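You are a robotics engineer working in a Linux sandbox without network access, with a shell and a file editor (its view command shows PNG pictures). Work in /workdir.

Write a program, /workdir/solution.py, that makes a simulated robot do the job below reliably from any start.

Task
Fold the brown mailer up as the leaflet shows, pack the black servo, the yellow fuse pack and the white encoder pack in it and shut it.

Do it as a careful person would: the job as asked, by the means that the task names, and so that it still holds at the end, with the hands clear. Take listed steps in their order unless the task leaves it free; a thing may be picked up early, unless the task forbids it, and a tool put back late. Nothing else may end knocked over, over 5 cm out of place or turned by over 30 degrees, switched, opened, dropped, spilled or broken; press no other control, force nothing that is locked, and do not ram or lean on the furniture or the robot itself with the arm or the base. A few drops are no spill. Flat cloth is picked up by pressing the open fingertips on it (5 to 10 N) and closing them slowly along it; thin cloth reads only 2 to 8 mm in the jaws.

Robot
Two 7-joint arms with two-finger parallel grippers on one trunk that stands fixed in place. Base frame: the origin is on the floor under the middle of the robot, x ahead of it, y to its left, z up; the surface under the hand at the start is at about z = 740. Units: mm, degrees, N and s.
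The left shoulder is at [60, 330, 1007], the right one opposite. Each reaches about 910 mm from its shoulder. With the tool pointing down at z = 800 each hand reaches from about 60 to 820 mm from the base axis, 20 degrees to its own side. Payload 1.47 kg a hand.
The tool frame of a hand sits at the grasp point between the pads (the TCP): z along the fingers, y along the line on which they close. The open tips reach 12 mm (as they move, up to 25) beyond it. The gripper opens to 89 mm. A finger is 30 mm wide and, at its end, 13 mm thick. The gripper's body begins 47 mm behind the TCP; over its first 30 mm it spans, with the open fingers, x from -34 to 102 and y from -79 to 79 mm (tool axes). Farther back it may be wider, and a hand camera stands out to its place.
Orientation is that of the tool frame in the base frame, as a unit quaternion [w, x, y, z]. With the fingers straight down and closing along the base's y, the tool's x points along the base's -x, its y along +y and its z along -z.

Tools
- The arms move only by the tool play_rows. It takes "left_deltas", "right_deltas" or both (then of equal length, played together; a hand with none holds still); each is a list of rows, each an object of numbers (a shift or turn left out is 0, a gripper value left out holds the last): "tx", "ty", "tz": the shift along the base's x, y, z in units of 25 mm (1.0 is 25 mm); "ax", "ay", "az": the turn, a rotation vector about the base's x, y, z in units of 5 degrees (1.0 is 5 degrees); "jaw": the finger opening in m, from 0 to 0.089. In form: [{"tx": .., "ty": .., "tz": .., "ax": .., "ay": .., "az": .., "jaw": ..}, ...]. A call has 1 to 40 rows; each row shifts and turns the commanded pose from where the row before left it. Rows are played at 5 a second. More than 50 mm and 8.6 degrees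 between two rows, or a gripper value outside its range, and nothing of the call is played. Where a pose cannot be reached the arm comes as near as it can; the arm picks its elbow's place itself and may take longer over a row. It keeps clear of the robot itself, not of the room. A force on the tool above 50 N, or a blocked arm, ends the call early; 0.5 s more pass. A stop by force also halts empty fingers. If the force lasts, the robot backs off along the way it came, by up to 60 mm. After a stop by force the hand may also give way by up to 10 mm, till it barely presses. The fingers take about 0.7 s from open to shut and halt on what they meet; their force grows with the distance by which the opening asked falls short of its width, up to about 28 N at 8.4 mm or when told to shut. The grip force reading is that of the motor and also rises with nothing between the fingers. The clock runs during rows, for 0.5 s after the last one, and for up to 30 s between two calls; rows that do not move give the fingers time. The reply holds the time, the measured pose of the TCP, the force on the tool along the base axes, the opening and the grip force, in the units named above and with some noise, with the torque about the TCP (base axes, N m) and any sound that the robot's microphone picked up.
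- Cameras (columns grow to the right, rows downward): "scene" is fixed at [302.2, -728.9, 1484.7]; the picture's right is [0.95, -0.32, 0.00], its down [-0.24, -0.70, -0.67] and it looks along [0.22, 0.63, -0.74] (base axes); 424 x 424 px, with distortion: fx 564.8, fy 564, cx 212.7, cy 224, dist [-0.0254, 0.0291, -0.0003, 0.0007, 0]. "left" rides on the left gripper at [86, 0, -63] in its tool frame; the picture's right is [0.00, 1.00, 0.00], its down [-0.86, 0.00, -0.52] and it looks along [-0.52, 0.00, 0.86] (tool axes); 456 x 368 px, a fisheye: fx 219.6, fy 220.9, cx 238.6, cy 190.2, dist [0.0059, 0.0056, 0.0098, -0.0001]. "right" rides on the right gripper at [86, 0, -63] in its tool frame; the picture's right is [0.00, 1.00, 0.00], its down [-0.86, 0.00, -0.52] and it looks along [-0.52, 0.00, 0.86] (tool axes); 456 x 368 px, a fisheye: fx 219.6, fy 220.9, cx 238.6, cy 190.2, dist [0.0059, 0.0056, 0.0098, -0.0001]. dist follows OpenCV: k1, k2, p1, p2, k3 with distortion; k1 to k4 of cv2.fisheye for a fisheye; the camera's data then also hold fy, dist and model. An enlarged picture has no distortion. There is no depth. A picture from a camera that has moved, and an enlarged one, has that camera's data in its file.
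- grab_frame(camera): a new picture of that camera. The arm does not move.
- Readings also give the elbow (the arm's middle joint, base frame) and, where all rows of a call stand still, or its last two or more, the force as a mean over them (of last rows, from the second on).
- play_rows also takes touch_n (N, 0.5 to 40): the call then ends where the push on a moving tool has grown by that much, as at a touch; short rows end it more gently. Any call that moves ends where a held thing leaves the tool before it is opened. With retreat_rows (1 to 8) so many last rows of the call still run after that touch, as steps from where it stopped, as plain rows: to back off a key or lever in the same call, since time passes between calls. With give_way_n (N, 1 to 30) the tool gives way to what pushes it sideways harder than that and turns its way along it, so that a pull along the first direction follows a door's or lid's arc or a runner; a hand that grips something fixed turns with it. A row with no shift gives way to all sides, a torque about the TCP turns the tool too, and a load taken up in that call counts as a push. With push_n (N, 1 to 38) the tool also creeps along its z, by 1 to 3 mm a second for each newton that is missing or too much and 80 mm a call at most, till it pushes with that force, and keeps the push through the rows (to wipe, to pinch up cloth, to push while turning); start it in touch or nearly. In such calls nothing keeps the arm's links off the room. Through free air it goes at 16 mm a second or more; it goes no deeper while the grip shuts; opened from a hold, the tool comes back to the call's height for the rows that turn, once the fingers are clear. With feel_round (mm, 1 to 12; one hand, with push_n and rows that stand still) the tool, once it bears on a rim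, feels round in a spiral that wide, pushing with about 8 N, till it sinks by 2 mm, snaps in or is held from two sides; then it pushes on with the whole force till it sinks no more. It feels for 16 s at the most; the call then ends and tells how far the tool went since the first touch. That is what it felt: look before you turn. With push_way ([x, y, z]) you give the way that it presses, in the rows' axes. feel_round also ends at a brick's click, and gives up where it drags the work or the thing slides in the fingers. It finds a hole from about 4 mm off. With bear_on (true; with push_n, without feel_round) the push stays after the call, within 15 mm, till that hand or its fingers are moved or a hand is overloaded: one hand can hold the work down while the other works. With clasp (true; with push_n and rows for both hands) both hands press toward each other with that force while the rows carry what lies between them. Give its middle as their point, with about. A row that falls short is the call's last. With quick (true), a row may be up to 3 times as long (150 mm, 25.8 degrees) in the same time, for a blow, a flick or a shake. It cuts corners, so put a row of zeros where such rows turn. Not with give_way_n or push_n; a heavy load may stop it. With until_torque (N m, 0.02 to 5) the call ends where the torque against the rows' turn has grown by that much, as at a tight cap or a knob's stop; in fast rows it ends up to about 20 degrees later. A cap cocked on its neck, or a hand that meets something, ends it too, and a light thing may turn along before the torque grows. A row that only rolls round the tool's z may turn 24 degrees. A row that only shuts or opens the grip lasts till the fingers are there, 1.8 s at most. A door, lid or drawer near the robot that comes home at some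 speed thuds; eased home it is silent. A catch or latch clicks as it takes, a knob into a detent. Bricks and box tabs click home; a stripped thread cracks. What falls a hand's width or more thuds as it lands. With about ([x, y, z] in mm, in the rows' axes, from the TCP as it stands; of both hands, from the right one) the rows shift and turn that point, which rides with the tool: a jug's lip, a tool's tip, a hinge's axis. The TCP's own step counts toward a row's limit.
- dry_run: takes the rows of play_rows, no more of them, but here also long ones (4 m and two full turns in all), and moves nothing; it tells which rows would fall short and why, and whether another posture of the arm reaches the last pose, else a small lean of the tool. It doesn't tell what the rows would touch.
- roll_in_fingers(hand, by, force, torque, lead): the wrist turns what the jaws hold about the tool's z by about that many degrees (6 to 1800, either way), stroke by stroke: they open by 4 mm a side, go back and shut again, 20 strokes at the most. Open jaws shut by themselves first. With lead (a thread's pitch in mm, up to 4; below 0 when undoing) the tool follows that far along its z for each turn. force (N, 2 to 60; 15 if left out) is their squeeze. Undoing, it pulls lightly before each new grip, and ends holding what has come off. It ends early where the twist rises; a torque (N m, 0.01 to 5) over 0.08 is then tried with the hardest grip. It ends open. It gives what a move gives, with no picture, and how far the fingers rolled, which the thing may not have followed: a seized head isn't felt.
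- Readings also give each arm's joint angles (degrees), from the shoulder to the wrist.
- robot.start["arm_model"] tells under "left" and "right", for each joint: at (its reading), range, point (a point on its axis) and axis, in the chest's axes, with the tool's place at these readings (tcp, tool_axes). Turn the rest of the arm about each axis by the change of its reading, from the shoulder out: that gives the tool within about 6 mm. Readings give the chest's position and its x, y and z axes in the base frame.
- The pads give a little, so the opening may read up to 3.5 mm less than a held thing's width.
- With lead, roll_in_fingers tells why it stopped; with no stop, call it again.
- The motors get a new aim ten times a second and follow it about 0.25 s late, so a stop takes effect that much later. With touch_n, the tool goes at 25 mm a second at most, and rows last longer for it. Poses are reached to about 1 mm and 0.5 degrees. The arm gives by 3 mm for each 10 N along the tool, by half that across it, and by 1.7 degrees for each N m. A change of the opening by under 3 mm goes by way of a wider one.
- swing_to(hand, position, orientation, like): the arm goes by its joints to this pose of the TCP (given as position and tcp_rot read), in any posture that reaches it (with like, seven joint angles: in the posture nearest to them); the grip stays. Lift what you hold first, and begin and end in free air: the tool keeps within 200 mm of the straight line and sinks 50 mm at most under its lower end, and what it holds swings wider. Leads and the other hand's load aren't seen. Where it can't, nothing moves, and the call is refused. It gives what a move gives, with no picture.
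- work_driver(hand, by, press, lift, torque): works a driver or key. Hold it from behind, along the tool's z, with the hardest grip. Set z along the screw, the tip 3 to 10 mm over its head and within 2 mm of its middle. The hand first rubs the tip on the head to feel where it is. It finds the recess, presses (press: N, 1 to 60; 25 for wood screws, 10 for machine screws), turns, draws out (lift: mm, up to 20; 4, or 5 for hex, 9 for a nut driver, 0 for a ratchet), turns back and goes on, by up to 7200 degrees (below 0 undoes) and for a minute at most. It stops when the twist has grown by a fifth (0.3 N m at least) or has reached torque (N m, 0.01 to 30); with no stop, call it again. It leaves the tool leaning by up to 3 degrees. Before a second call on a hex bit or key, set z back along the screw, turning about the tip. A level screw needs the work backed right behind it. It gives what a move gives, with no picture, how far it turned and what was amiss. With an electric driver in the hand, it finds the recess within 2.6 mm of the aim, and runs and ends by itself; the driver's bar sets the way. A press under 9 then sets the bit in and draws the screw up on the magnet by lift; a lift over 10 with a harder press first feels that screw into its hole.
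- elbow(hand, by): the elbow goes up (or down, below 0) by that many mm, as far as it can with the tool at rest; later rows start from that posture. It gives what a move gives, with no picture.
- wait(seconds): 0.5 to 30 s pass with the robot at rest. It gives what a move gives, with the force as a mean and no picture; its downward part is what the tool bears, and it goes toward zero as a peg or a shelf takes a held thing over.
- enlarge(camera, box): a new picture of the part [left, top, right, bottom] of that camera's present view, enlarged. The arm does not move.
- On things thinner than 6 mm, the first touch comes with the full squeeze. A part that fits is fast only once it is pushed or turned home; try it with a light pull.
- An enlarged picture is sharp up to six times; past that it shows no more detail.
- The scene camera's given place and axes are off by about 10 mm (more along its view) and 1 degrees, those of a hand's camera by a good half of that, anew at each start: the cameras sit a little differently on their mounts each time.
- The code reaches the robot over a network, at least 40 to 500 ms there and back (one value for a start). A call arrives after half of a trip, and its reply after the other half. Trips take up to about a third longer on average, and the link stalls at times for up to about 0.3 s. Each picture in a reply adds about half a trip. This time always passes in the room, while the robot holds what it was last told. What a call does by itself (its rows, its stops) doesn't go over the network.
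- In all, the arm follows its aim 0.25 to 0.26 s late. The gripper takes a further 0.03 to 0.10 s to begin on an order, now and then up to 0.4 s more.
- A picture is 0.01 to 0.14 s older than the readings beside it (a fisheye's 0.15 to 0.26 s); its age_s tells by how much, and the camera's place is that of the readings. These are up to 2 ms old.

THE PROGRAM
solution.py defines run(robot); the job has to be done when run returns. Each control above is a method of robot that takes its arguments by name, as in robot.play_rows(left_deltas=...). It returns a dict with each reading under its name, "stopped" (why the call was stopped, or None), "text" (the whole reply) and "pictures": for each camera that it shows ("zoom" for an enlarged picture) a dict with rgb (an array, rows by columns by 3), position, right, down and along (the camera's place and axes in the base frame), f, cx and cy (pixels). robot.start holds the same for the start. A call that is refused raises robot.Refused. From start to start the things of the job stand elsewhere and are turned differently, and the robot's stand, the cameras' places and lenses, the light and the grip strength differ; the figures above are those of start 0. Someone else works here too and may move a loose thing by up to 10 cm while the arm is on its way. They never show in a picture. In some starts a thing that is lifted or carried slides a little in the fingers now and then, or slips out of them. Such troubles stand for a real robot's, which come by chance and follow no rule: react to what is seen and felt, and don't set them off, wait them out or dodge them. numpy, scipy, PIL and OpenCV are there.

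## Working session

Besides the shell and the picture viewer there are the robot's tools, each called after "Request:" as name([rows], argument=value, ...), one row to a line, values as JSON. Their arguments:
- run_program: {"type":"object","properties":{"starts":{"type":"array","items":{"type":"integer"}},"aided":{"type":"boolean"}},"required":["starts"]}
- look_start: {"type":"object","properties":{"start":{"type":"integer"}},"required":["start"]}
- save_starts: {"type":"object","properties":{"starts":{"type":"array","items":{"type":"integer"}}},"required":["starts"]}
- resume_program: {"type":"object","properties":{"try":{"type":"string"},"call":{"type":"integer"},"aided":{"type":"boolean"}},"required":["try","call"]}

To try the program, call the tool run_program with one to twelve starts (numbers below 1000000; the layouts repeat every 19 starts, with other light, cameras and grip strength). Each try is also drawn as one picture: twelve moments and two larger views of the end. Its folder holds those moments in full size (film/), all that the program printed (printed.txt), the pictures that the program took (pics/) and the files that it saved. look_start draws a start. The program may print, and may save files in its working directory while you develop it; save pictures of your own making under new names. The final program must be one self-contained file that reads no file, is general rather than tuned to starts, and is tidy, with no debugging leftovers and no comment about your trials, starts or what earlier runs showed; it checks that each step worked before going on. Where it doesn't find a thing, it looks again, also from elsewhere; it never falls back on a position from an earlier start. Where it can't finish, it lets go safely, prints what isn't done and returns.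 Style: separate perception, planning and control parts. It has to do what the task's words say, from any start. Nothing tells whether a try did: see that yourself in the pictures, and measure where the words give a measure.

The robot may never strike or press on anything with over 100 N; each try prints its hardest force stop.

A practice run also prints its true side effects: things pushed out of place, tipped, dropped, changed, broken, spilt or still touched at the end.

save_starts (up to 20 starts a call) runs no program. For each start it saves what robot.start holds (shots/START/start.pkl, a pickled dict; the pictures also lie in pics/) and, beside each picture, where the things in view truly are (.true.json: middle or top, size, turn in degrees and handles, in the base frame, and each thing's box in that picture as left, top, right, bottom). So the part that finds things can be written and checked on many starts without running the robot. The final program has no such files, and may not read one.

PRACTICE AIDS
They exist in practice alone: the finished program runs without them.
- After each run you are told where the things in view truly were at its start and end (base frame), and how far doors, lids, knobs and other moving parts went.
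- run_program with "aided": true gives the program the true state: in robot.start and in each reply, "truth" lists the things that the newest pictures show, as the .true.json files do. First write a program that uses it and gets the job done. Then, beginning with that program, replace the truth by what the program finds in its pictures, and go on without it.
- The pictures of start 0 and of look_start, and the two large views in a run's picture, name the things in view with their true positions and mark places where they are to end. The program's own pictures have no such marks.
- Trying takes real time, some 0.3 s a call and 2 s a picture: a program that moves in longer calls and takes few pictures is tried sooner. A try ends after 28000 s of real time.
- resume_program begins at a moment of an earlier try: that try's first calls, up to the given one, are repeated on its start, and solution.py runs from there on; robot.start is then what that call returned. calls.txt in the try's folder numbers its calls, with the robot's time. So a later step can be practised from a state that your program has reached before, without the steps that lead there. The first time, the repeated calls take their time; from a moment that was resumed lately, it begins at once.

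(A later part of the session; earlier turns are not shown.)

```bash
cd /workdir; sed -n "/## shut/,\$p" runs/061_start26/log.txt | cut -c1-190 | grep -v swing | head -70; cat src/40_control.py
```

```text
## shut the lid t856
The trial failure of the lid 80
  v57 t873 ag0.90 (517.4,-17.2,-0.1) Lfe=90 Lbe=90 Llidg=94 Rfe=90 Rbe=90 Rlidg=93 bw=85 fw=87 Low=90 Lwt=84 Liw=96 Row=90 Rwt=84 Riw=96 tuck=47 | err [ 0.9  0.9 -0.4] 
   S l1   d(-1.0 -0.8 0.3) bw84 lid1 tuck47 wg 94 90 tip-fw(94,152) [[0, 0, 1], [0, 1, 0]]
   S r1   d(-0.0 -2.1 -0.4) bw84 lid1 tuck47 wg 94 90 tip-fw(94,152) [[-1, 3, 14], [0, 0, 0]]
   S r15  d(0.0 -2.2 -0.4) bw91 lid22 tuck91 wg 94 90 tip-fw(18,79) [[-1, 3, 13], [-1, 0, 2]]
   S r8   d(0.1 -2.4 -0.3) bw91 lid64 tuck90 wg 94 90 tip-fw(-12,-5) [[0, 3, 12], [0, 1, 2]]
   S r4   d(0.2 -2.4 -0.3) bw91 lid64 tuck76 wg 94 90 tip-fw(-23,2) [[0, 3, 13], [0, 0, 2]]
   S r3   d(0.3 -2.5 -0.3) bw91 lid84 tuck48 wg 94 90 tip-fw(-39,-28) [[0, 3, 12], [0, 0, 5]]
  v58 t926 ag0.95 (517.2,-21.4,-0.6) Lfe=90 Lbe=90 Llidg=94 Rfe=90 Rbe=90 Rlidg=93 bw=89 fw=87 Low=90 Lwt=84 Liw=96 Row=90 Rwt=84 Riw=96 tuck=88 lid=53 | err [-0.4 -1.4 -0.3] tuck+40
The attempt to shut the lid didn't take.
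  v59 t929 ag0.96 (517.3,-21.3,-0.6) Lfe=90 Lbe=90 Llidg=94 Rfe=90 Rbe=90 Rlidg=93 bw=91 fw=87 Low=90 Lwt=84 Liw=96 Row=90 Rwt=84 Riw=96 tuck=50 lid=50 | err [-0.4 -1.4 -0.2] 
  v60 t942 ag0.93 (517.3,-20.5,-0.7) Lfe=90 Lbe=90 Llidg=94 Rfe=90 Rbe=90 Rlidg=93 bw=91 fw=86 Low=90 Lwt=84 Liw=96 Row=90 Rwt=84 Riw=96 tuck=49 lid=51 | err [-0.4 -0.6 -0.3] 
   S l1   d(0.4 0.6 0.3) bw91 lid50 tuck47 wg 94 90 tip-fw(-29,61) [[0, 0, 0], [0, 0, 0]]
   S r1   d(0.5 0.0 0.0) bw91 lid50 tuck47 wg 94 90 tip-fw(-29,61) [[0, 2, 13], [0, 0, 0]]
   S r12  d(-14.2 -3.3 0.5) bw84 lid41 tuck11 wg 94 90 tip-fw(20,131) [[0, 3, 1], [1, -2, 1]]
   S r6   d(9.1 -2.9 0.2) bw84 lid38 tuck21 wg 94 90 tip-fw(21,130) [[0, 4, -1], [0, -3, 0]]
  v61 t993 ag0.93 (529.3,-29.9,1.1) Lfe=90 Lbe=90 Llidg=106 Rfe=90 Rbe=90 Rlidg=104 bw=90 fw=86 Low=90 Lwt=84 Liw=96 Row=90 Rwt=84 Riw=96 tuck=35 lid=30 | err [-0.3 -1.5  0.1] Llidg+13 Rlidg
  v62 t1010 ag0.95 (532.0,-28.0,0.7) Lfe=90 Lbe=90 Llidg=106 Rfe=90 Rbe=90 Rlidg=104 bw=87 fw=85 Low=90 Lwt=84 Liw=96 Row=90 Rwt=84 Riw=96 tuck=33 lid=35 | err [ 2.3  0.1 -0.3] Llidg+13 Rlid
   S l1   d(-2.3 -0.0 0.3) bw84 lid40 tuck28 wg 93 104 tip-fw(13,121) [[-1, 0, 0], [0, 0, 0]]
   S r1   d(-2.4 -0.5 0.2) bw84 lid40 tuck28 wg 93 104 tip-fw(12,120) [[0, 3, 13], [0, 0, -2]]
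   S r15  d(-2.2 -0.7 0.3) bw84 lid62 tuck34 wg 93 104 tip-fw(-26,64) [[0, 2, 13], [0, 0, 1]]
   S r8   d(-2.1 -0.7 0.2) bw84 lid94 tuck9 wg 93 104 tip-fw(-44,-2) [[1, 4, 12], [-4, -1, 6]]
   S r4   d(-2.1 -0.7 0.2) bw84 lid84 tuck33 wg 93 104 tip-fw(-39,4) [[0, 3, 13], [0, 0, 1]]
   S r3   d(-2.0 -0.9 0.3) bw84 lid92 tuck27 wg 93 104 tip-fw(-41,-12) [[0, 3, 13], [1, 0, 4]]
  v63 t1063 ag0.93 (529.3,-32.4,0.9) Lfe=90 Lbe=90 Llidg=106 Rfe=90 Rbe=90 Rlidg=104 bw=85 fw=86 Low=90 Lwt=84 Liw=96 Row=90 Rwt=84 Riw=96 tuck=88 lid=55 | err [-0.2 -2.  -0. ] Llidg+13 Rlid
The attempt to shut the lid didn't take.
  v64 t1066 ag0.92 (529.3,-32.5,0.5) Lfe=90 Lbe=90 Llidg=106 Rfe=90 Rbe=90 Rlidg=104 bw=86 fw=86 Low=90 Lwt=84 Liw=96 Row=90 Rwt=84 Riw=96 tuck=50 lid=54 | err [-0.2 -2.1 -0.5] Llidg+13 Rlid
  v65 t1078 ag0.95 (529.5,-31.2,0.5) Lfe=90 Lbe=90 Llidg=106 Rfe=90 Rbe=90 Rlidg=104 bw=84 fw=85 Low=90 Lwt=84 Liw=96 Row=90 Rwt=84 Riw=96 tuck=50 lid=58 | err [-0.  -0.7 -0.3] Llidg+13 Rlid
   S l1   d(-0.0 0.8 0.3) bw84 lid56 tuck30 wg 93 90 tip-fw(-19,81) [[1, 0, 0], [0, 0, 0]]
   S r1   d(0.3 0.3 0.1) bw84 lid56 tuck30 wg 93 90 tip-fw(-19,81) [[-1, 2, 13], [1, 0, 0]]
   S r13  d(-15.3 -4.1 1.4) bw84 lid25 tuck16 wg 93 90 tip-fw(57,152) [[0, 2, 1], [0, -2, -1]]
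   S r6   d(5.9 -2.6 0.2) bw84 lid30 tuck24 wg 93 90 tip-fw(38,141) [[0, 2, -1], [0, -3, 0]]
  v66 t1130 ag0.92 (542.6,-42.0,5.3) Lfe=90 Lbe=90 Llidg=96 Rfe=90 Rbe=90 Rlidg=98 bw=84 fw=85 Low=90 Lwt=84 Liw=96 Row=90 Rwt=84 Riw=96 tuck=46 lid=34 | err [ 0.2 -1.8  0.3] Rlidg+8 tuck+20
  v67 t1146 ag0.96 (544.1,-39.6,5.0) Lfe=90 Lbe=90 Llidg=96 Rfe=90 Rbe=90 Rlidg=98 bw=85 fw=85 Low=90 Lwt=84 Liw=96 Row=90 Rwt=84 Riw=96 tuck=29 lid=34 | err [1.4 0.5 0. ] Rlidg+8
   S l1   d(-1.4 -0.4 -0.0) bw84 lid36 tuck26 wg 93 98 tip-fw(22,129) [[1, 0, -1], [0, -1, 1]]
   S r1   d(-1.0 -1.0 -0.1) bw84 lid36 tuck26 wg 93 98 tip-fw(22,128) [[1, 3, 13], [0, 0, 0]]
   S r15  d(-0.9 -1.0 -0.0) bw84 lid61 tuck32 wg 93 98 tip-fw(-24,69) [[0, 2, 13], [-1, 0, 0]]
   S r8   d(-0.7 -1.2 -0.2) bw84 lid95 tuck3 wg 93 98 tip-fw(-44,1) [[0, 3, 11], [-3, 0, 5]]
   S r4   d(-0.8 -1.2 -0.2) bw84 lid84 tuck31 wg 93 98 tip-fw(-39,5) [[0, 3, 13], [0, 0, 1]]
   S r3   d(-0.8 -1.3 -0.1) bw84 lid92 tuck23 wg 93 98 tip-fw(-41,-10) [[0, 3, 12], [0, 1, 4]]
  v68 t1200 ag0.92 (542.8,-43.7,4.9) Lfe=90 Lbe=90 Llidg=96 Rfe=90 Rbe=90 Rlidg=98 bw=85 fw=85 Low=90 Lwt=84 Liw=96 Row=90 Rwt=84 Riw=96 tuck=88 lid=56 | err [-0.  -2.1  0.1] Rlidg+8 tuck+61
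The attempt to shut the lid didn't take.
  v69 t1203 ag0.92 (542.3,-44.0,4.7) Lfe=90 Lbe=90 Llidg=96 Rfe=90 Rbe=90 Rlidg=98 bw=85 fw=86 Low=90 Lwt=84 Liw=96 Row=90 Rwt=84 Riw=96 tuck=50 lid=55 | err [-0.6 -2.5 -0.2] Rlidg+8 tuck+23
  v70 t1215 ag0.97 (542.9,-42.3,4.5) Lfe=90 Lbe=90 Llidg=96 Rfe=90 Rbe=90 Rlidg=98 bw=84 fw=85 Low=90 Lwt=84 Liw=96 Row=90 Rwt=84 Riw=96 tuck=50 lid=59 | err [ 0.  -0.7 -0.2] Rlidg+8 tuck+23
   S l1   d(-0.0 0.8 0.3) bw84 lid57 tuck27 wg 93 90 tip-fw(-18,83) [[1, -1, 0], [0, -1, 0]]
   S r1   d(0.1 0.5 0.1) bw84 lid56 tuck27 wg 93 90 tip-fw(-18,84) [[-1, 2, 12], [0, 0, 0]]
   S r13  d(0.2 -1.0 0.0) bw84 lid-39 tuck34 wg 93 90 tip-fw(213,133) [[0, 4, 12], [2, -3, 3]]
   S r6   d(0.1 -1.3 0.0) bw84 lid6 tuck35 wg 93 90 tip-fw(93,158) [[0, 4, 14], [1, -3, 2]]
  v71 t1267 ag0.98 (543.3,-45.6,4.7) Lfe=90 Lbe=90 Llidg=92 Rfe=90 Rbe=90 Rlidg=91 bw=84 fw=85 Low=90 Lwt=84 Liw=96 Row=90 Rwt=84 Riw=96 tuck=39 lid=4 | err [ 0.3 -1.5  0.2] tuck+5
  v72 t1284 ag0.96 (544.3,-43.5,4.3) Lfe=90 Lbe=90 Llidg=92 Rfe=90 Rbe=90 Rlidg=91 bw=85 fw=85 Low=90 Lwt=84 Liw=96 Row=90 Rwt=84 Riw=96 tuck=34 lid=4 | err [ 1.1  0.7 -0.2] 
   S l1   d(-1.0 -0.6 0.2) bw84 lid6 tuck34 wg 93 90 tip-fw(94,158) [[-1, 1, 1], [-1, 0, 0]]
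   S r1   d(-0.8 -0.8 0.1) bw84 lid6 tuck34 wg 93 90 tip-fw(94,158) [[-1, 3, 14], [0, 0, 0]]
   S r15  d(-0.8 -0.9 0.0) bw84 lid60 tuck34 wg 93 90 tip-fw(-23,69) [[-1, 3, 13], [-1, -1, 2]]
   S r8   d(-0.5 -1.1 0.0) bw84 lid95 tuck4 wg 93 90 tip-fw(-44,1) [[0, 2, 13], [-4, -1, 6]]
   S r4   d(-0.7 -1.1 0.1) bw84 lid84 tuck29 wg 93 90 tip-fw(-40,6) [[0, 3, 13], [0, 0, 0]]
   S r3   d(-0.5 -1.1 0.1) bw84 lid92 tuck23 wg 93 90 tip-fw(-42,-10) [[0, 3, 12], [0, -1, 4]]
  v73 t1344 ag0.94 (543.4,-46.8,4.5) Lfe=90 Lbe=90 Llidg=92 Rfe=90 Rbe=90 Rlidg=91 bw=85 fw=86 Low=90 Lwt=84 Liw=96 Row=90 Rwt=84 Riw=96 tuck=88 lid=56 | err [-0.1 -2.   0.2] tuck+62
The attempt to shut the lid didn't take.
   Q l -2:20 -18:32 -4:14 103:134 -7:45 44:69 -162:82 r -117:162 -92:44 -142:128 58:173 -74:26 -85:85 -176:9
Stopped: couldn't shut the lid. Not done: shut the lid


# =============================================================================================
# Control
# =============================================================================================

class Arms:
    """Plays paths of base-frame poses and keeps track of what has been commanded."""

    ROWS = 40

    def __init__(self, robot):
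        self.robot, self.reply = robot, robot.start
        self.aim = {hand: self.pose(hand) for hand in HANDS}
        self.heading = {hand: split_axes(hand, self.aim[hand].R)[1] for hand in HANDS}
        self.clicks = 0

    def pose(self, hand):
        w, x, y, z = self.reply[f"{hand}_tcp_rot"]
        return Pose(np.array(self.reply[f"{hand}_position"], float),
                    Rotation.from_quat([x, y, z, w]).as_matrix(), self.width(hand))

    def width(self, hand):
        return float(self.reply[f"{hand}_gripper_width"])

    def force(self, hand):
        return np.array(self.reply.get(f"{hand}_mean force", self.reply[f"{hand}_contact_force"]))

    def wait(self, seconds):
        self.note(self.robot.wait(seconds=seconds))

    def note(self, reply):
        self.reply = reply
        self.clicks += sum(line.count("click") for line in reply["text"].splitlines()
                           if line.startswith("heard"))

    def set_aim(self, hand, pose):
        self.aim[hand] = pose
        self.heading[hand] += wrap(split_axes(hand, pose.R)[1] - self.heading[hand])

    @staticmethod
    def spaced(start, poses, step, degrees):
        """The poses, with as many between them as the rows' lengths call for."""
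        spaced = []
        for goal in poses:
            shift, spin = goal.p - start.p, rotation_vector(goal.R @ start.R.T)
            count = int(max(np.linalg.norm(shift) / step, np.linalg.norm(spin) / degrees)) + 1
            spaced += [Pose(start.p + shift * k, turn(spin, k) @ start.R, goal.jaw)
                       for k in np.arange(1, count + 1) / count]
            start = goal
        return spaced

    @staticmethod
    def rows(start, poses):
        rows = []
        for before, after in zip([start] + poses, poses):
            values = [*(after.p - before.p) / 25, *rotation_vector(after.R @ before.R.T) / 5]
            row = {key: round(float(value), 5) for key, value
                   in zip(("tx", "ty", "tz", "ax", "ay", "az"), values) if abs(value) > 1e-5}
            if after.jaw is not None and (after is not before):
                row["jaw"] = float(np.clip(after.jaw, 0, 89)) / 1000
            rows.append(row)
        return rows

    def play(self, paths, carrying=False, leeway=16, **options):
        """Plays one pose a row for each given hand. Tells whether a touch ended it."""
        count = max(map(len, paths.values()))
        paths = {hand: path + path[-1:] * (count - len(path)) for hand, path in paths.items()}
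        done = 0
        while done < count:
            part = {hand: path[done:done + self.ROWS] for hand, path in paths.items()}
            rows = {f"{hand}_deltas": self.rows(self.aim[hand], part[hand]) for hand in part}
            self.note(self.robot.play_rows(**rows, **options))
            stopped = self.reply["stopped"]
            played = int(stopped.split("row ")[1].split()[0]) if stopped else self.ROWS
            for hand in part:
                for pose in part[hand][:played]:
                    self.set_aim(hand, pose)
                if stopped:
                    self.set_aim(hand, self.pose(hand))
            if not stopped:
                done += played
                self.check_reached(paths, leeway)
            elif "as much as was asked" in stopped:
                return True
            elif "held thing left" in stopped and not carrying:
                paths = {hand: self.spaced(self.aim[hand], path[done + played - 1:], 40, 8.4)
                         + path[-1:] for hand, path in paths.items()}
                done, count = 0, max(map(len, paths.values()))
            else:
                raise Setback(stopped)
        return False

    def check_reached(self, hands, leeway):
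        short = [hand for hand in hands if np.linalg.norm(self.pose(hand).p - self.aim[hand].p) > leeway]
        if short and "out of reach" in self.reply["text"]:
            for hand in hands:
                self.set_aim(hand, self.pose(hand))
            raise Setback(f"the {short[0]} hand fell short")

    def follow(self, hand, poses, step=40, degrees=8.3, still=0, **options):
        path = self.spaced(self.aim[hand], poses, step, degrees)
        return self.play({hand: path + path[-1:] * still}, **options)

    def shift(self, hand, *shift, **options):
        return self.follow(hand, [self.aim[hand].moved(*shift).opened(None)], **options)

    def grip(self, hand, jaw, still=1):
        self.follow(hand, [self.aim[hand].opened(jaw)], still=still)

    def route(self, hand, goals):
        """A path through free air on which the wrist turns only within its range."""
        start, heading, path = self.aim[hand], self.heading[hand], []
        for goal in goals:
            lean, new_lean = split_axes(hand, start.R)[0], split_axes(hand, goal.R)[0]
            new = wound(hand, goal)
            count = int(max(np.linalg.norm(goal.p - start.p) / 42,
                            np.hypot(new - heading, np.linalg.norm(new_lean - lean)) / 8)) + 1
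            path += [Pose(start.p + (goal.p - start.p) * k,
                          turn(lean + (new_lean - lean) * k)
                          @ hand_axes(hand, heading + (new - heading) * k), goal.jaw)
                     for k in np.arange(1, count + 1) / count]
            start, heading = goal, new
        return self.spaced(self.aim[hand], path, 48, 8.5)

    def travel(self, goals, **options):
        """Takes each given hand through its goals in free air and lets it come to rest."""
        paths = {hand: self.route(hand, goals[hand]) for hand in goals}
        self.play({hand: path + path[-1:] for hand, path in paths.items()}, leeway=35, **options)
        for hand in goals:
            self.set_aim(hand, self.pose(hand))

    def reaches(self, hand, goals):
        """Whether the arm reaches the goals with some way to spare."""
        path = self.route(hand, [goal.moved(unit(from_shoulder(hand, goal.p)) * 22) for goal in goals])
        path = path[::-(len(path) // self.ROWS + 2)][::-1]
        reply = self.robot.dry_run(**{f"{hand}_deltas": self.rows(self.aim[hand], path)})
        return "fall short" not in reply["text"]

    def is_twisted(self, hand):
        """Whether the arm has drifted far from the posture with the elbow straight up."""
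        angles = self.reply[f"{hand}_joint angles"]
        return max(abs(angles[2]), abs(angles[4])) > 55

    def swing(self, hand, pose):
        """Goes by the joints to a pose that points down, with the elbow straight up."""
        inward, heading = bearing(hand, pose.p), wound(hand, pose)
        x, y, z, w = Rotation.from_matrix(pose.R).as_quat().tolist()
        self.note(self.robot.swing_to(
            hand=hand, position=pose.p.tolist(), orientation=[w, x, y, z],
            like=[inward, -18, 0, 127, 0, 70, float(heading + inward - 180)]))
        self.heading[hand] = heading
        self.set_aim(hand, self.pose(hand))

    def touch_down(self, hand, pose, newtons=3):
        """Lowers the hand until it meets something at about the given pose."""
        self.follow(hand, [pose.moved(0, 0, 7)])
        if not self.follow(hand, [pose.moved(0, 0, -8)], step=3, touch_n=newtons):
            raise Setback(f"the {hand} hand met nothing to press on")

    def bear_down(self, hand, newtons):
        """Keeps a push downward, with no pull to the side."""
        give = np.zeros(2)
        for still in (6, 3, 3, 3):
            rows = [{"tx": float(give[0]) / 75, "ty": float(give[1]) / 75}] * 3 + [{}] * still
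            self.note(self.robot.play_rows(**{f"{hand}_deltas": rows}, push_n=newtons,
                                           push_way=[0, 0, -1], bear_on=True))
            give = self.force(hand)[:2] / 2
            if np.linalg.norm(give) < 0.75:
                break
        self.set_aim(hand, self.pose(hand))
```

```bash
cd /workdir; for d in runs/059_* runs/060_* runs/061_*; do echo "$d: $(sed -n '/## shut/,$p' $d/log.txt | grep -m1 'S r1 ' | cut -c1-120)"; done; cat tools/faults.py; cat tools/devhook.py | head -120
```

```text
runs/059_start26: 
runs/059_start35: 
runs/059_start38: 
runs/059_start40: 
runs/059_start42: 
runs/059_start45: 
runs/060_start26: 
runs/060_start30: 
runs/060_start35: 
runs/060_start38: 
runs/060_start40: 
runs/060_start42:    S r1   d(-0.6 -0.4 -0.2) bw84 lid1 tuck45 wg 93 87 tip-fw(97,154) [[-1, 3, 13], [0, 0, 0]]
runs/061_start26:    S r1   d(-0.0 -2.1 -0.4) bw84 lid1 tuck47 wg 94 90 tip-fw(94,152) [[-1, 3, 14], [0, 0, 0]]
runs/061_start35:    S r1   d(-0.5 0.2 0.2) bw84 lid1 tuck47 wg 93 91 tip-fw(93,153) [[0, 2, 12], [0, 0, 0]]
runs/061_start38:    S r1   d(-2.3 -5.9 -0.5) bw84 lid1 tuck47 wg 93 91 tip-fw(94,153) [[1, 0, 0], [0, 0, 0]]
runs/061_start40:    S r1   d(-2.3 -0.7 -0.5) bw84 lid1 tuck45 wg 96 89 tip-fw(95,154) [[0, 2, 13], [0, 1, -1]]
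runs/061_start42:    S r1   d(-1.7 -4.7 -0.7) bw84 lid1 tuck45 wg 91 89 tip-fw(96,154) [[0, 0, 0], [-1, 0, 1]]
runs/061_start43:    S r1   d(-1.2 -4.8 0.2) bw84 lid1 tuck47 wg 95 93 tip-fw(95,153) [[0, -1, 0], [1, 0, 0]]


# ---- DEV: ear sweep log and forced failures
def truth_now(s):
    T={}
    for c in ('scene','left','right')[:3 if getattr(s,'earing',0) else 1]: T.update({t['name']:t for t in s.arms.robot.grab_frame(camera=c).get('truth',[])})
    return true_box(T,s.box) if T else None
_go=Job.go
def go(s,hand,*p,**k):
    if getattr(s,'earing',0) and k.get('still')==15 and s.box[hand+' back ear']<72:
        out=[]
        b=truth_now(s); out.append('bw%.0f e%.0f'%(b['back wall'],b[hand+' back ear']))
        for i in range(0,12,3):
            _go(s,hand,*p[i:i+3],step=12); b=truth_now(s)
            out.append('bw%.0f e%.0f g%.0f'%(b['back wall'],b[hand+' back ear'],b[hand+' lid wing']))
        print('   E',hand,' | '.join(out)); p=p[12:]
    r=_go(s,hand,*p,**k)
    if getattr(s,'shutting',0):
        b=truth_now(s); tip=b.spot('tuck flap',286,0)[0]; fw=b.spot('front wall',-119,0,CARD)[0]
        print('   S %-4s d(%.1f %.1f %.1f) bw%.0f lid%.0f tuck%.0f wg %.0f %.0f tip-fw(%.0f,%.0f)'%(hand[0]+str(len(p)),*[b[k]-s.box[k] for k in('x','y','yaw')],b['back wall'],b['lid'],b['tuck flap'],b['left lid wing'],b['right lid wing'],*(tip-fw)[[0,2]]),[s.arms.force(h).round().astype(int).tolist() for h in HANDS])
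    return r
Job.go=go
_fe=Job.fold_ears
def fe(s,hand,attempt):
    s.earing=EARLOG
    try: _fe(s,hand,attempt)
    finally: s.earing=0
Job.fold_ears=fe
_ls=Job.lock_side
def ls(s,hand,cage):
    tried=s.__dict__.setdefault('tried',set())
    if hand in tried or not SIDEFAULT or hand=='left' or int(s.box['y']*1000)%3==0: return _ls(s,hand,cage)
    tried.add(hand); n=(0,1,1,0,2)[int(s.box['x']*1000)%5]
    print('The trial failure of the side',hand,n)
    s.go(hand,*cage,step=6); cl=closing_poses(hand)
    for pose,step in zip(cl[:(1,4,4)[n]],(6,4,4,4)): s.go(hand,pose,step=step)
    if n==2: s.go(hand,cl[-1].opened(0),still=3)
    s.arms.grip(hand,80,still=2); s.arms.shift(hand,0,0,115); s.arms.grip(hand,0)
    if n<2:
        top=wall_top_press(hand); s.go(hand,top.moved(0,0,10),step=20,still=2); s.go(hand,top.moved(0,0,-12),step=2,touch_n=14); s.lift_off(hand,80)
    return False
Job.lock_side=ls
_shut=Job.shut
def shut(s,attempt):
    global TUCK_IN
    s.shutting=1; keep=TUCK_IN
    if attempt==0 and SHUTFAULT:
        TUCK_IN=(80,88)[int(s.box['x']*1000)%2]; print('The trial failure of the lid',TUCK_IN)
    try: _shut(s,attempt)
    finally: TUCK_IN=keep
Job.shut=shut
EARLOG,SIDEFAULT,SHUTFAULT=0,1,1


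# ---- DEV: logging
import builtins
_log=open('log.txt','w')
def print(*a):
    builtins.print(*a,file=_log,flush=True)
    if str(a[0]).startswith(('Setback','The ','Stopped')): builtins.print(str(a[0])[:170])
_insist=Job.insist
def insist(s,what,*a): print('##',what,'t%.0f'%s.arms.reply.get('clock',0)); return _insist(s,what,*a)
Job.insist=insist
_note=Arms.note
def note(s,r):
    _note(s,r); s.calls=getattr(s,'calls',0)+1
    odd=[l[:170] for l in r['text'].split('\n') if not l.startswith(('left_','right_','chest','clock','truth','stops so far')) and 'joints allow' not in l and 'as much as was asked' not in l]
    F=[np.linalg.norm(s.force(h)) for h in HANDS]
    if odd or max(F)>24: print('   ! t%.0f'%r['clock'],odd,[s.force(h).round().tolist() for h in HANDS] if max(F)>24 else '')
Arms.note=note
_sd=Job.check_held
def ch(s,hand,name,grasp): print('    held',name,s.arms.width(hand),'lean',grasp.lean,'head %.0f'%s.arms.heading[hand]); _sd(s,hand,name,grasp)
Job.check_held=ch
_note2=Arms.note
def note2(s,r):
    _note2(s,r)
    for h in HANDS:
        q=np.array(r[h+'_joint angles']); lo,hi=QQ.get(h,(q,q)); QQ[h]=np.minimum(lo,q),np.maximum(hi,q)
QQ={}
Arms.note=note2
_insist2=Job.insist
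def insist2(s,what,*a):
    try: return _insist2(s,what,*a)
    finally:
        print('   Q',*[h[0]+' '+' '.join('%d:%d'%(a,b) for a,b in zip(*QQ[h])) for h in QQ]); QQ.clear()
Job.insist=insist2
_sw=Arms.swing
def sw(s,hand,pose):
    q=np.round(s.reply[hand+'_joint angles']).astype(int).tolist(); t=s.reply['clock']; _sw(s,hand,pose); print('   swing',hand,q,np.round(s.reply[hand+'_joint angles']).astype(int).tolist(),'%.1fs'%(s.reply['clock']-t))
Arms.swing=sw
```

```bash
cd /workdir; cat src/10_geometry.py
```

```text
"""Folds a roll-end mailer from its flat blank, packs three things in it and shuts it.

Units are mm, degrees and N. The mailer's frame has its origin on the table under the middle
of the base panel, with u toward the lid, v to the left and z up.
"""
import itertools
from collections import namedtuple

import cv2
import numpy as np
from scipy.ndimage import median_filter
from scipy.spatial.transform import Rotation


# =============================================================================================
# Geometry and models
# =============================================================================================

X, Y, Z = np.eye(3)
TABLE_Z = 740.0
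HANDS = ("left", "right")
SIDE = {"left": 1, "right": -1}
OTHER = {"left": "right", "right": "left"}


class Setback(Exception):
    """A step went wrong in a way that another attempt may mend."""


class Unfinished(Exception):
    """The job can't be carried on."""


def sin(degrees):
    return np.sin(np.radians(degrees))


def cos(degrees):
    return np.cos(np.radians(degrees))


def tan(degrees):
    return np.tan(np.radians(degrees))


def wrap(degrees, period=360):
    return (degrees + period / 2) % period - period / 2


def ramp(x, keys, values):
    return float(np.interp(x, keys, values))


def unit(vector):
    vector = np.asarray(vector, float)
    return vector / np.linalg.norm(vector, axis=-1, keepdims=True)


def turn(axis, degrees=1.0):
    """Rotation matrix of the rotation vector axis * degrees."""
    return cv2.Rodrigues(np.radians(np.asarray(axis, float) * degrees))[0]


def rotation_vector(matrix):
    return Rotation.from_matrix(matrix).as_rotvec(degrees=True)


def frame(z, x):
    """Right-handed axes with the given z and with x as near to the given one as can be."""
    z = unit(z)
    x = unit(np.asarray(x, float) - z * (z @ x))
    return np.column_stack([x, np.cross(z, x), z])


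class Pose(namedtuple("Pose", "p R jaw")):
    """Place and axes of a tool, and the opening of its fingers (None: as it is)."""

    def moved(self, *shift):
        return self._replace(p=self.p + np.ravel(shift))

    def backed(self, distance):
        return self.moved(-self.R[:, 2] * distance)

    def opened(self, jaw):
        return self._replace(jaw=jaw)

    def turned(self, rotation, about):
        return Pose(about + rotation @ (self.p - about), rotation @ self.R, self.jaw)


# ---- The hands

def camera_way(hand, heading):
    """Where a hand's camera stands: 0 toward the robot, 90 toward the other arm."""
    return np.array([-cos(heading), -SIDE[hand] * sin(heading), 0.0])


def hand_axes(hand, heading=0, ahead=0, outward=0):
    """Axes of a hand that points down, its wrist leaning ahead and to its own side."""
    return frame([-tan(ahead), -SIDE[hand] * tan(outward), -1], camera_way(hand, heading))


def split_axes(hand, R):
    """The lean (a level rotation vector) and the heading that make up a hand's axes."""
    axis = np.cross(-Z, R[:, 2])
    size = np.linalg.norm(axis)
    lean = axis / max(size, 1e-9) * np.degrees(np.arctan2(size, -R[2, 2]))
    x = turn(lean).T @ R[:, 0]
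    return lean, np.degrees(np.arctan2(-SIDE[hand] * x[1], -x[0]))


def from_shoulder(hand, point):
    """The level way from the hand's shoulder to a point."""
    return (point - [60, 330 * SIDE[hand], 0]) * [1, 1, 0]


def bearing(hand, point):
    """By what angle the arm is turned inward when its hand is at the point."""
    x, y, _ = from_shoulder(hand, point)
    return float(np.degrees(np.arctan2(-SIDE[hand] * y, x)))


def least_heading(hand, point):
    """The heading at which the wrist's last joint nears its end; it has 330 degrees from there."""
    return 12 - bearing(hand, point)


def wound(hand, pose):
    """The pose's heading, as counted within the wrist's range."""
    low = least_heading(hand, pose.p) - 15
    return (split_axes(hand, pose.R)[1] - low) % 360 + low


def tip_reach(jaw):
    """How far the fingertips reach beyond the TCP."""
    return ramp(jaw, [0, 15, 30, 45, 60, 75, 89], [24.3, 25.2, 25.0, 23.7, 21.0, 17.3, 12.2])


def tips_at(point, R, jaw=0):
    """The pose that has the point midway between the fingertips."""
    return Pose(np.asarray(point, float) - R[:, 2] * tip_reach(jaw), R, jaw)


def touching(point, R, way, jaw=0):
    """The pose whose foremost fingertip corner, seen along the way, is at the point."""
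    corner = np.clip((R.T @ way)[:2] / 0.1, -1, 1) * [15, 6.5 + jaw / 2]
    return tips_at(point - R[:, :2] @ corner, R, jaw)


def hand_blocks(jaw):
    """Corners (low, high) of blocks in the tool frame that enclose a hand."""
    tip, half = tip_reach(jaw), jaw / 2
    finger = [((-15, half, tip - 38), (15, half + 6.5, tip)),
              ((-8, half + 6.5, tip - 48), (8, half + 13, tip - 9)),
              ((-12, half + 2, tip - 68), (12, half + 30, tip - 48)),
              ((-6, 50, -88), (6, 86, -44))]
    body = [((-20, -50, -78), (28, 50, -48)), ((-56, -45, -152), (37, 45, -78)),
            ((-45, -45, -300), (45, 45, -152)), ((36, -15, -125), (102, 15, -60))]
    blocks = np.array(finger + list(np.array(finger) * [1, -1, 1]) + body, float)
    return blocks.min(axis=1), blocks.max(axis=1)


# ---- The mailer

CARD = 2.8
HEEL = np.array([56.0, 0, 0])
Panel = namedtuple("Panel", "parent hinge axis outline")


def blank_panels():
    """The panels of the flat blank, each with the crease about which it folds up."""
    def both_halves(half):
        return half + [(u, -v) for u, v in reversed(half)]

    panels = {
        "base": Panel(None, (0, 0), Y, both_halves([(-56, 88), (56, 88)])),
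        "front wall": Panel("base", (-56, 0), Y, both_halves(
            [(-108, 0.1), (-111.2, 7.8), (-119, 11), (-119, 85), (-56, 85)])),
        "back wall": Panel("base", (56, 0), -Y, both_halves([(56, 85), (119, 85)])),
        "lid": Panel("back wall", (119, 0), -Y, both_halves([(119, 77), (229, 77)])),
        "tuck flap": Panel("lid", (229, 0), -Y, both_halves(
            [(229, 72.3), (266, 72.3), (273.7, 70.8), (280.1, 66.4), (284.5, 60), (286, 52.3)]))}
    ear = [(117, 85), (115.3, 112), (101, 137), (62.5, 137), (59.3, 134), (59.3, 85)]
    inner = [(54, 158.5), (51, 219), (41, 219), (40, 222.5), (20, 222.5), (19, 219)]
    for hand, s in SIDE.items():
        for name, parent, hinge, outline in (
                ("front ear", "front wall", 85, [(-u, v) for u, v in ear]),
                ("back ear", "back wall", 85, ear),
                ("outer wall", "base", 88, [(-58, 88), (58, 88), (58, 151.5), (-58, 151.5)]),
                ("wall top", f"{hand} outer wall", 151.5,
                 [(-55, 151.5), (55, 151.5), (55, 158.5), (-55, 158.5)]),
                ("inner wall", f"{hand} wall top", 158.5,
                 inner + [(-u, v) for u, v in reversed(inner)]),
                ("lid wing", "lid", 77, [(122, 77), (124, 88), (131, 99), (142, 111), (156, 122),
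                                         (169, 130.5), (204, 130.5), (222.5, 77)])):
            panels[f"{hand} {name}"] = Panel(parent, (0, hinge * s), X * s,
                                             [(u, v * s) for u, v in outline])
    return panels


def outline_points(outline, spacing):
    """Points along a closed outline, at the card's middle depth, and the outward normal of each."""
    corners = np.array([(u, v, CARD / 2) for u, v in outline])
    sides = np.roll(corners, -1, axis=0) - corners
    winding = np.sign(np.cross(corners, sides)[:, 2].sum())
    points, normals = [], []
    for corner, side in zip(corners, sides):
        count = int(np.linalg.norm(side) / spacing + 0.5)
        points += [corner + side * (k + 0.5) / count for k in range(count)]
        normals += [unit(np.cross(side, Z)) * winding for _ in range(count)]
    return np.array(points), np.array(normals)


def rim_points(outline, spacing):
    """The corners of an outline and points between them, at the card's middle depth."""
    corners = np.array([(u, v, CARD / 2) for u, v in outline])
    return np.vstack([np.linspace(a, b, int(np.linalg.norm(b - a) / spacing) + 1, endpoint=False)
                      for a, b in zip(corners, np.roll(corners, -1, axis=0))])


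PANELS = blank_panels()
SMALL_FLAPS = [f"{hand} {name}" for hand in HANDS for name in ("front ear", "back ear", "lid wing")]
SPRINGY = ["front wall", "back wall", "lid", "tuck flap"] + SMALL_FLAPS
SIDE_SHAPES = {"flat": (0, 0, 0), "raised": (22, 0, 0), "bent": (46, 30, 0), "sprung": (48, 52, 46),
               "standing": (89.5, 84, 95.5)}
PANEL_POINTS = {name: outline_points(panel.outline, 10)[0] for name, panel in PANELS.items()}


def side_angles(hand, shape):
    return {f"{hand} {name}": angle
            for name, angle in zip(("outer wall", "wall top", "inner wall"), SIDE_SHAPES[shape])}


class Mailer(dict):
    """State of the mailer: x, y, yaw, each crease's angle, and whether it has rocked onto its lid."""

    def __missing__(self, key):
        return 0.0

    def but(self, changes):
        return Mailer({**self, **changes})

    @property
    def origin(self):
        return np.array([self["x"], self["y"], TABLE_Z])

    @property
    def axes(self):
        return turn(Z, self["yaw"])

    @property
    def rock(self):
        return turn(Y, self["rocked"] * self["back wall"])

    def toward(self, other, share):
        return self.but({key: self[key] + (other[key] - self[key]) * share for key in ("x", "y", "yaw")})

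    def near(self, other, distance, degrees, sideways=None):
        return (abs(self["x"] - other["x"]) < distance and abs(self["yaw"] - other["yaw"]) < degrees
                and abs(self["y"] - other["y"]) < (sideways or distance))

    def folds(self):
        """For each panel, the rotation and shift from the flat blank to the mailer's frame."""
        found = {}
        for name, panel in PANELS.items():
            R, t = found.get(panel.parent, (np.eye(3), np.zeros(3)))
            hinge, fold = np.array([*panel.hinge, CARD / 2]), turn(panel.axis, self[name])
            found[name] = R @ fold, R @ (hinge - fold @ hinge) + t
        return found

    def spot(self, name, u, v, depth=0.0):
        """A point of a panel, at a depth from its outside, and the panel's axes."""
        R, t = self.folds()[name]
        return R @ [u, v, depth] + t, R

    def placed(self):
        """For each panel, the rotation and shift from the flat blank to the base frame."""
        axes, origin = self.axes @ self.rock, self.origin + self.axes @ (HEEL - self.rock @ HEEL)
        return {name: (axes @ R, axes @ t + origin) for name, (R, t) in self.folds().items()}

    def to_base(self, pose):
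        return Pose(self.origin + self.axes @ pose.p, self.axes @ pose.R, pose.jaw)

    def from_base(self, point):
        return self.axes.T @ (point - self.origin)


# ---- The things to pack

BODIES = {"black servo": (40, 36, 20), "yellow fuse pack": (56, 36, 17),
          "white encoder pack": (52, 42, 19)}


def block_corners(place, length, width, height):
    """The upper corners of a block that stands on the table at (x, y, yaw)."""
    corners = np.array([(-1, -1, 2), (1, -1, 2), (1, 1, 2), (-1, 1, 2)]) / 2 * [length, width, height]
    return corners @ turn(Z, place[2]).T + [*place[:2], TABLE_Z]


class Thing(namedtuple("Thing", "name x y yaw size")):
    """A thing at rest; its size is given along its yaw, across it and upward."""

    @property
    def foot(self):
        return np.array([self.x, self.y, TABLE_Z])

    @property
    def rim(self):
        corners = block_corners((self.x, self.y, self.yaw), *self.size)
        return np.vstack(np.linspace(corners, np.roll(corners, 1, axis=0), 5, endpoint=False))
```

```bash
cd /workdir; cat tools/chk.py | head -60; cat tools/mock.py | head -60; sed -n '/^class Eyes/,$p' src/20_perception.py
```

```text
"""offline clearance and reach checks"""
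import sys; sys.path.insert(0,'/workdir/tools')
exec(open('/workdir/tools/lib0.py').read()); exec(open('/workdir/tools/lib1.py').read())
import cv2
from scipy.optimize import least_squares
def mir(P,su=1,sv=1): return [(u*su,v*sv) for u,v in P]
EAR=[(117,85),(115.3,112),(101,137),(62.5,137),(59.3,134),(59.3,85)]
WING=[(122,77),(124,88),(131,99),(142,111),(156,122),(169,130.5),(204,130.5),(222.5,77)]
def rc(u0,u1,v0,v1): return [(u0,v0),(u1,v0),(u1,v1),(u0,v1)]
POLY={None:rc(-56,56,-88,88),'fw':rc(-119,-56,-85,85),'bw':rc(56,119,-85,85),'lid':rc(119,229,-77,77),'tuck':[(229,-72),(266,-72),(280,-66),(286,-52),(286,52),(280,66),(266,72),(229,72)]}
for S,s in (('L',1),('R',-1)):
    POLY.update({S+'fe':mir(EAR,-1,s),S+'be':mir(EAR,1,s),S+'lidg':mir(WING,1,s),S+'ow':mir(rc(-58,58,88,151.5),1,s),S+'wt':mir(rc(-55,55,151.5,158.5),1,s),
      S+'iw':mir([(-54,158.5),(54,158.5),(51,219),(41,219),(41,222.5),(19,222.5),(19,219),(-19,219),(-19,222.5),(-41,222.5),(-41,219),(-51,219)],1,s)})
def samp(P):
    P=np.array(P,float); o=[]
    for a,b in zip(P,np.roll(P,-1,0)):
        n=int(np.linalg.norm(b-a)/2)+1; o+=list(a+(b-a)*np.arange(n)[:,None]/n)
    lo,hi=P.min(0),P.max(0)
    o+=[(u,v) for u in np.arange(lo[0]+2,hi[0],4) for v in np.arange(lo[1]+2,hi[1],4) if cv2.pointPolygonTest(P.astype(np.float32),(u,v),False)>0]
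    o=np.array(o); return np.c_[o,np.full(len(o),1.4)]
PTS={k:samp(p) for k,p in POLY.items()}
def parts(w):
    t=tipz(w); B={}
    for n,s in (('+',1),('-',-1)):
        B['pad'+n]=([-15,s*w/2,t-38],[15,s*(w/2+6.5),t]); B['back'+n]=([-8,s*(w/2+6.5),t-48],[8,s*(w/2+13),t-9])
        B['link'+n]=([-12,s*(w/2+2),t-68],[12,s*(w/2+30),t-50]); B['horn'+n]=([-6,s*50,-88],[6,s*86,-44])
    B['body']=([-20,-50,-78],[28,50,-48]); B['body2']=([-37,-45,-152],[37,45,-78]); B['box']=([-56,-17,-118],[-33,17,-82])
    B['cam']=([72,-15,-98],[102,15,-60]); B['stalk']=([36,-8,-125],[80,8,-95]); B['wrist']=([-42,-42,-290],[42,42,-152])
    return {k:(np.minimum(*v),np.maximum(*v)) for k,v in B.items()}
def sd(P,lo,hi):
    q=np.maximum(lo-P,P-hi); return np.linalg.norm(np.maximum(q,0),axis=1)+np.minimum(q.max(1),0)
def hpts(p,R,w,d=8):
    o={}
    for k,(lo,hi) in parts(w).items():
        g=np.stack(np.meshgrid(*[np.linspace(a,b,int((b-a)/d)+2) for a,b in zip(lo,hi)]),-1).reshape(-1,3)
        g=g[(np.isclose(g,lo)|np.isclose(g,hi)).any(1)]; o[k]=g@R.T+p
    return o
def clear(p,R,w,A,other=None,T=None):
    """p,R in box frame (z=0 table)"""
    o={}; PB=parts(w)
    for n,P in PTS.items():
        Q,t=fk(n,A); W=P@Q.T+t
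        if T is not None: W=W@T[0].T+T[1]
        L=(W-p)@R
        for k,(lo,hi) in PB.items(): o[(k,n or 'base')]=sd(L,lo,hi).min()-1.4
    for k,g in hpts(p,R,w,200).items(): o[(k,'table')]=g[:,2].min()
    if other is not None:
        for k2,g in hpts(*other).items():
            L=(g-p)@R
            for k,(lo,hi) in PB.items(): o[(k,'O.'+k2)]=sd(L,lo,hi).min()
    return o
def report(tag,o,th=8,tho=30):
    s=sorted((d,k) for k,d in o.items() if d<(tho if k[1].startswith('O.') else th))
    print(tag,' '.join('%s/%s:%.0f'%(k[0],k[1],d) for d,k in s[:8]))
AM=pickle.load(open('/workdir/shots/9/start.pkl','rb'))['arm_model']
def armfk(h,q):
    m=AM[h]; R=np.eye(3); t=np.zeros(3); pts=[]
    for i in range(7):
        p=np.array(m['point'][i]); pts.append(R@p+t); Q=rot(m['axis'][i],q[i]-m['at'][i]); t=t+R@(p-Q@p); R=R@Q
    return R@np.array(m['tcp'])+t+[0,0,1007],R@np.array(m['tool_axes']).T,np.array(pts)+[0,0,1007]
"""offline run with a perfect robot: transit clearance and IK margins"""
import sys,pickle,numpy as np,glob
src=''.join(open(f).read() for f in sorted(glob.glob('/workdir/src/*.py')))
exec(src)
G={}; exec(open('/workdir/tools/chk.py').read(),G)
def hpts(P):
    lo,hi=hand_blocks(P.jaw); o=[]
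    for a,b in zip(lo,hi):
        g=np.stack(np.meshgrid(*[np.linspace(p,q,int((q-p)/25)+2) for p,q in zip(a,b)]),-1).reshape(-1,3); o.append(g)
    return np.vstack(o)@P.R.T+P.p
def dist(pts,P):
    lo,hi=hand_blocks(P.jaw); l=((pts-P.p)@P.R)[:,None]; return np.linalg.norm(np.maximum(0,np.maximum(lo-l,l-hi)),axis=2).min()
import os; TW=int(os.environ.get('TW',0))
class Mock:
    class Refused(Exception): pass
    def __init__(s,ik):
        s.P={h:Pose(np.array([440,180*SIDE[h],1010.]),hand_axes(h),89) for h in HANDS}; s.t=0; s.start=s.reply(); s.free=False; s.rep={}; s.ik=ik; s.n=0; s.calls=0
    def reply(s,stopped=None,text=''):
        r=dict(stopped=stopped,text='heard: click',clock=s.t)
        for h,P in s.P.items():
            q=Rotation.from_matrix(P.R).as_quat(); r.update({h+'_position':P.p,h+'_tcp_rot':[q[3],*q[:3]],h+'_gripper_width':P.jaw,h+'_contact_force':[0,0,0],h+'_joint angles':[0,0,TW*(h in getattr(s,'tw',())),0,0,0,0]})
        return r
    def rec(s,k,v):
        fr=sys._getframe(); 
        while fr and not (fr.f_code.co_name in STEPF): fr=fr.f_back
        key=(s.step,k); 
        if key not in s.rep or v<s.rep[key][0]: s.rep[key]=(v,src.split('\n')[fr.f_lineno-1].strip()[:70] if fr else '')
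    def play_rows(s,**kw):
        rows={h:kw[h+'_deltas'] for h in HANDS if h+'_deltas' in kw}; n=len(next(iter(rows.values()))); assert n<=40 and all(len(r)==n for r in rows.values()); s.calls+=1
        s.tw=set(getattr(s,'tw',()))|set(rows)
        for i in range(n):
            for h in rows:
                r=rows[h][i]; d=np.array([r.get(k,0) for k in('tx','ty','tz')])*25; a=np.array([r.get(k,0) for k in('ax','ay','az')])*5
                assert np.linalg.norm(d)<=50 and np.linalg.norm(a)<=8.6,(d,a)
                if 'touch_n' in kw and kw['touch_n']!=6 and i>=n//2 and n<8 or kw.get('touch_n')==14 and i==5: return s.reply('stopped in row %d (x): as much as was asked'%(i+1))
                P=s.P[h]; j=r.get('jaw',P.jaw/1000)*1000
                if j==0 and s.held and h in s.job.pinching: j=s.held
                s.P[h]=P=Pose(P.p+d,turn(a)@P.R,j)
                if not (np.any(d) or np.any(a)): continue
                pts=hpts(P); s.rec('hands',dist(pts,s.P[OTHER[h]])-30)
                m=pts[:,0]<160
                if m.any(): s.rec(h[0]+' beam',np.hypot(np.maximum(0,pts[:,0]-160),np.maximum(0,pts[:,2]-740)).min()-20)
                if s.free and s.job.box is not None: s.rec(h[0]+' box',clearance([P],s.job.box)-20)
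                s.n+=1
                if s.ik and s.n%s.ik==0:
                    q,e=G['natural'](h,P.p,P.R); s.rec(h[0]+' reach',1-e); s.rec(h[0]+' q6',min(q[5]+85,170-q[5])); s.rec(h[0]+' q7',172-abs(q[6])); s.rec(h[0]+' q4',min(q[3]-25,160-q[3]))
            s.t+=0.2
        s.t+=0.7; return s.reply()
    def swing_to(s,hand,position,orientation,like):
        w,x,y,z=orientation; s.P[hand]=Pose(np.array(position),Rotation.from_quat([x,y,z,w]).as_matrix(),s.P[hand].jaw); s.t+=3; s.tw=set(getattr(s,'tw',()))-{hand}; return s.reply()
    def wait(s,seconds): s.t+=seconds; return s.reply()
    def dry_run(s,**kw): return dict(text='every row is in reach')
STEPF={'survey','park','pack','drag_to_edge','stand_by_at_edge','crease_back','raise_front','raise_back','fold_ears','roll_side','fold_wing','bend_tuck','shut'}
def simulate(box,edge,things,ik=0,y=None):
    rb=Mock(ik); rb.held=0; looks=[0]
    class E:
        def __init__(s,*a): pass
        def views(s,h): looks[0]+=len(h); return list(h)
        def find_blank(s,v): return box
        def calibrate(s,v,b): return b
class Eyes:
    """Takes pictures with the hand cameras and finds the table, the mailer and the things."""

    GROUND = np.dstack(np.meshgrid(np.arange(180, 1050, 3.0), np.arange(-750, 751, 3.0), indexing="ij")
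                       + (np.full((290, 501), TABLE_Z),))

    def __init__(self, robot, arms):
        self.robot, self.arms = robot, arms
        self.mounts = {hand: np.zeros(6) for hand in HANDS}
        self.whites = {hand: np.zeros(2) for hand in HANDS}
        self.table = None

    def views(self, hands):
        poses = {hand: self.arms.pose(hand) for hand in HANDS}
        return self.prepared([View(hand, self.robot.grab_frame(camera=hand)["pictures"][hand], poses)
                              for hand in hands])

    def prepared(self, views):
        for view in views:
            view.prepare(self.mounts[view.hand], self.whites[view.hand], self.table)
        return views

    def from_above(self, views, image):
        """A map of the table's level: the mean of what the views see there, or NaN."""
        pixels = [view.project(self.GROUND) for view in views]
        seen = [sample(view.usable, p) > 0.9 for view, p in zip(views, pixels)]
        total = sum(sample(image(view), p) * s for view, p, s in zip(views, pixels, seen))
        return np.where(sum(seen) > 0, total / np.maximum(sum(seen), 1), np.nan)

    def find_blank(self, views):
        """Takes the table's grey as white, then finds the flat blank as the largest piece of card."""
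        ahead = (np.abs(self.GROUND[..., 0] - 570) < 120) & (np.abs(self.GROUND[..., 1]) < 450)
        for view in views:
            self.whites[view.hand] = [np.nanpercentile(self.from_above([view], lambda v: v.tints[k])[ahead], 30)
                                      for k in range(2)]
        self.table = None
        card = self.from_above(self.prepared(views), lambda view: view.card) > 0.2
        count, _, stats, middles = cv2.connectedComponentsWithStats(cv2.erode(np.uint8(card), np.ones((9, 9))))
        if count < 2:
            raise Setback("the blank isn't to be seen")
        column, row = middles[1 + stats[1:, cv2.CC_STAT_AREA].argmax()].astype(int)
        x, y, _ = self.GROUND[row, column]
        box = search(views, Mailer(x=x - 45, y=y, yaw=0), 80, 70)[0]
        return refine(views, box, {"x": 20, "y": 20, "yaw": 10})

    def calibrate(self, views, box):
        """Finds how the cameras sit, from the blank as seen with the hands turned two ways."""
        for _ in range(2):
            box = refine(views, box, {"x": 20, "y": 20, "yaw": 10}, self.mounts)
        self.table = self.find_table(self.prepared(views), box)
        if min(agreement([view], box) for view in self.prepared(views)) < 0.6:
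            raise Setback("the pictures of the blank don't agree")
        return box

    def find_table(self, views, box):
        def grey(view):
            return np.minimum(soft(-np.abs(view.red), -0.11, 0.04), soft(-view.yellow, -0.4, 0.1))

        def bound(profile, start, way, least):
            profile = median_filter(profile, 51, mode="nearest")[start::way]
            return start + way * np.append(np.flatnonzero(profile < least), len(profile) - 1)[0]

        xs, ys = self.GROUND[:, 0, 0], self.GROUND[0, :, 1]
        blank = RIMS.drawn((RIMS.placed(box)[:, 1::-1] - [ys[0], xs[0]]) / 3, self.GROUND.shape[:2])
        free = cv2.dilate(blank, np.ones((7, 7))) == 0
        over = np.where(free, self.from_above([view for view in views if view.place[2] < 1030], grey), np.nan)
        rise = np.nan_to_num(np.roll(over, -2, axis=0) - np.roll(over, 2, axis=0))
        rise[xs > box["x"]] = 0

        def along_edge(line):
            rows = (line[0] + ys * tan(line[1]) - xs[0]) / 3
            return float(sample(rise, np.dstack([np.arange(len(ys)), rows])).sum())

        lines = itertools.product(np.arange(xs[0], box["x"], 3), range(-6, 7))
        strength, (edge, angle) = climb(along_edge, max(lines, key=along_edge), [2, 0.5])
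        if strength < 60:
            raise Setback("the table's edge isn't to be seen")
        top = np.where(free, self.from_above(views, grey), np.nan)
        seen, row = ~np.isnan(top), int((box["x"] - xs[0]) / 3)
        band, strip = (xs > edge + 30) & (xs < edge + 330), np.abs(ys) < 150
        across = (np.nansum(top[band], axis=0) + 10) / (seen[band].sum(0) + 10)
        ahead = (np.nansum(top[:, strip], axis=1) + 25) / (seen[:, strip].sum(1) + 25)
        sides = [ys[bound(across, len(ys) // 2, way, 0.1)] for way in (1, -1)]
        return Table(edge, tan(angle), xs[bound(ahead, row + 80, 1, 0.7)] - 50, *sides)

    def track(self, box, loose):
        """The mailer's state now, given what is expected and which parts may be far from it."""
        def fitted(start):
            start = scan(views, start, loose * min(len(loose), 2))
            leeway = {"x": 10, "y": 10, "yaw": 5}
            leeway.update({crease: 1.5 for crease in SPRINGY if start[crease]})
            leeway.update({crease: 8 for crease in loose if crease in PANELS})
            found = refine(views, start, leeway)
            return agreement(views, found), found

        views = self.views(HANDS)
        share, found = fitted(box)
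        if share < 0.75:
            starts = [box]
            if "rocked" in loose and box["back wall"] > 0:
                starts.append(box.but({"rocked": 1 - box["rocked"]}))
            fits = [fitted(other) for start in starts for other in search(views, start, 120, 30)]
            share, found = max([(share + 0.05, found)] + fits, key=lambda fit: fit[0])
        if share < 0.5:
            raise Setback("the mailer isn't to be made out")
        return found.but({crease: box[crease] for crease in SMALL_FLAPS if crease not in loose})

    def find_thing(self, name, views, box):
        """The thing on the table, as the nearest view that shows it well has it, or None."""
        a, b, c = BODIES[name]
        matches, evidence = [], [Evidence(view, name, box) for view in views]
        for sizes, doubt in (([(a, b, c)], 0), ([(a, c, b), (b, c, a)], 0.15)):
            matches += [(merit - doubt - np.linalg.norm(thing.foot - seen.view.place) / 1000, thing)
                        for seen in evidence for merit, thing in seen.matches(sizes)
                        if merit - doubt > (0.88 if name == "black servo" else 0.58)]
            if matches and (len(views) > 1 or max(matches)[0] > 0.85):
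                break
        return max(matches)[1] if matches else None

    def is_packed(self, name, box):
        return max(area_in_box(view, box, name) for view in self.views(HANDS)) > 700
```

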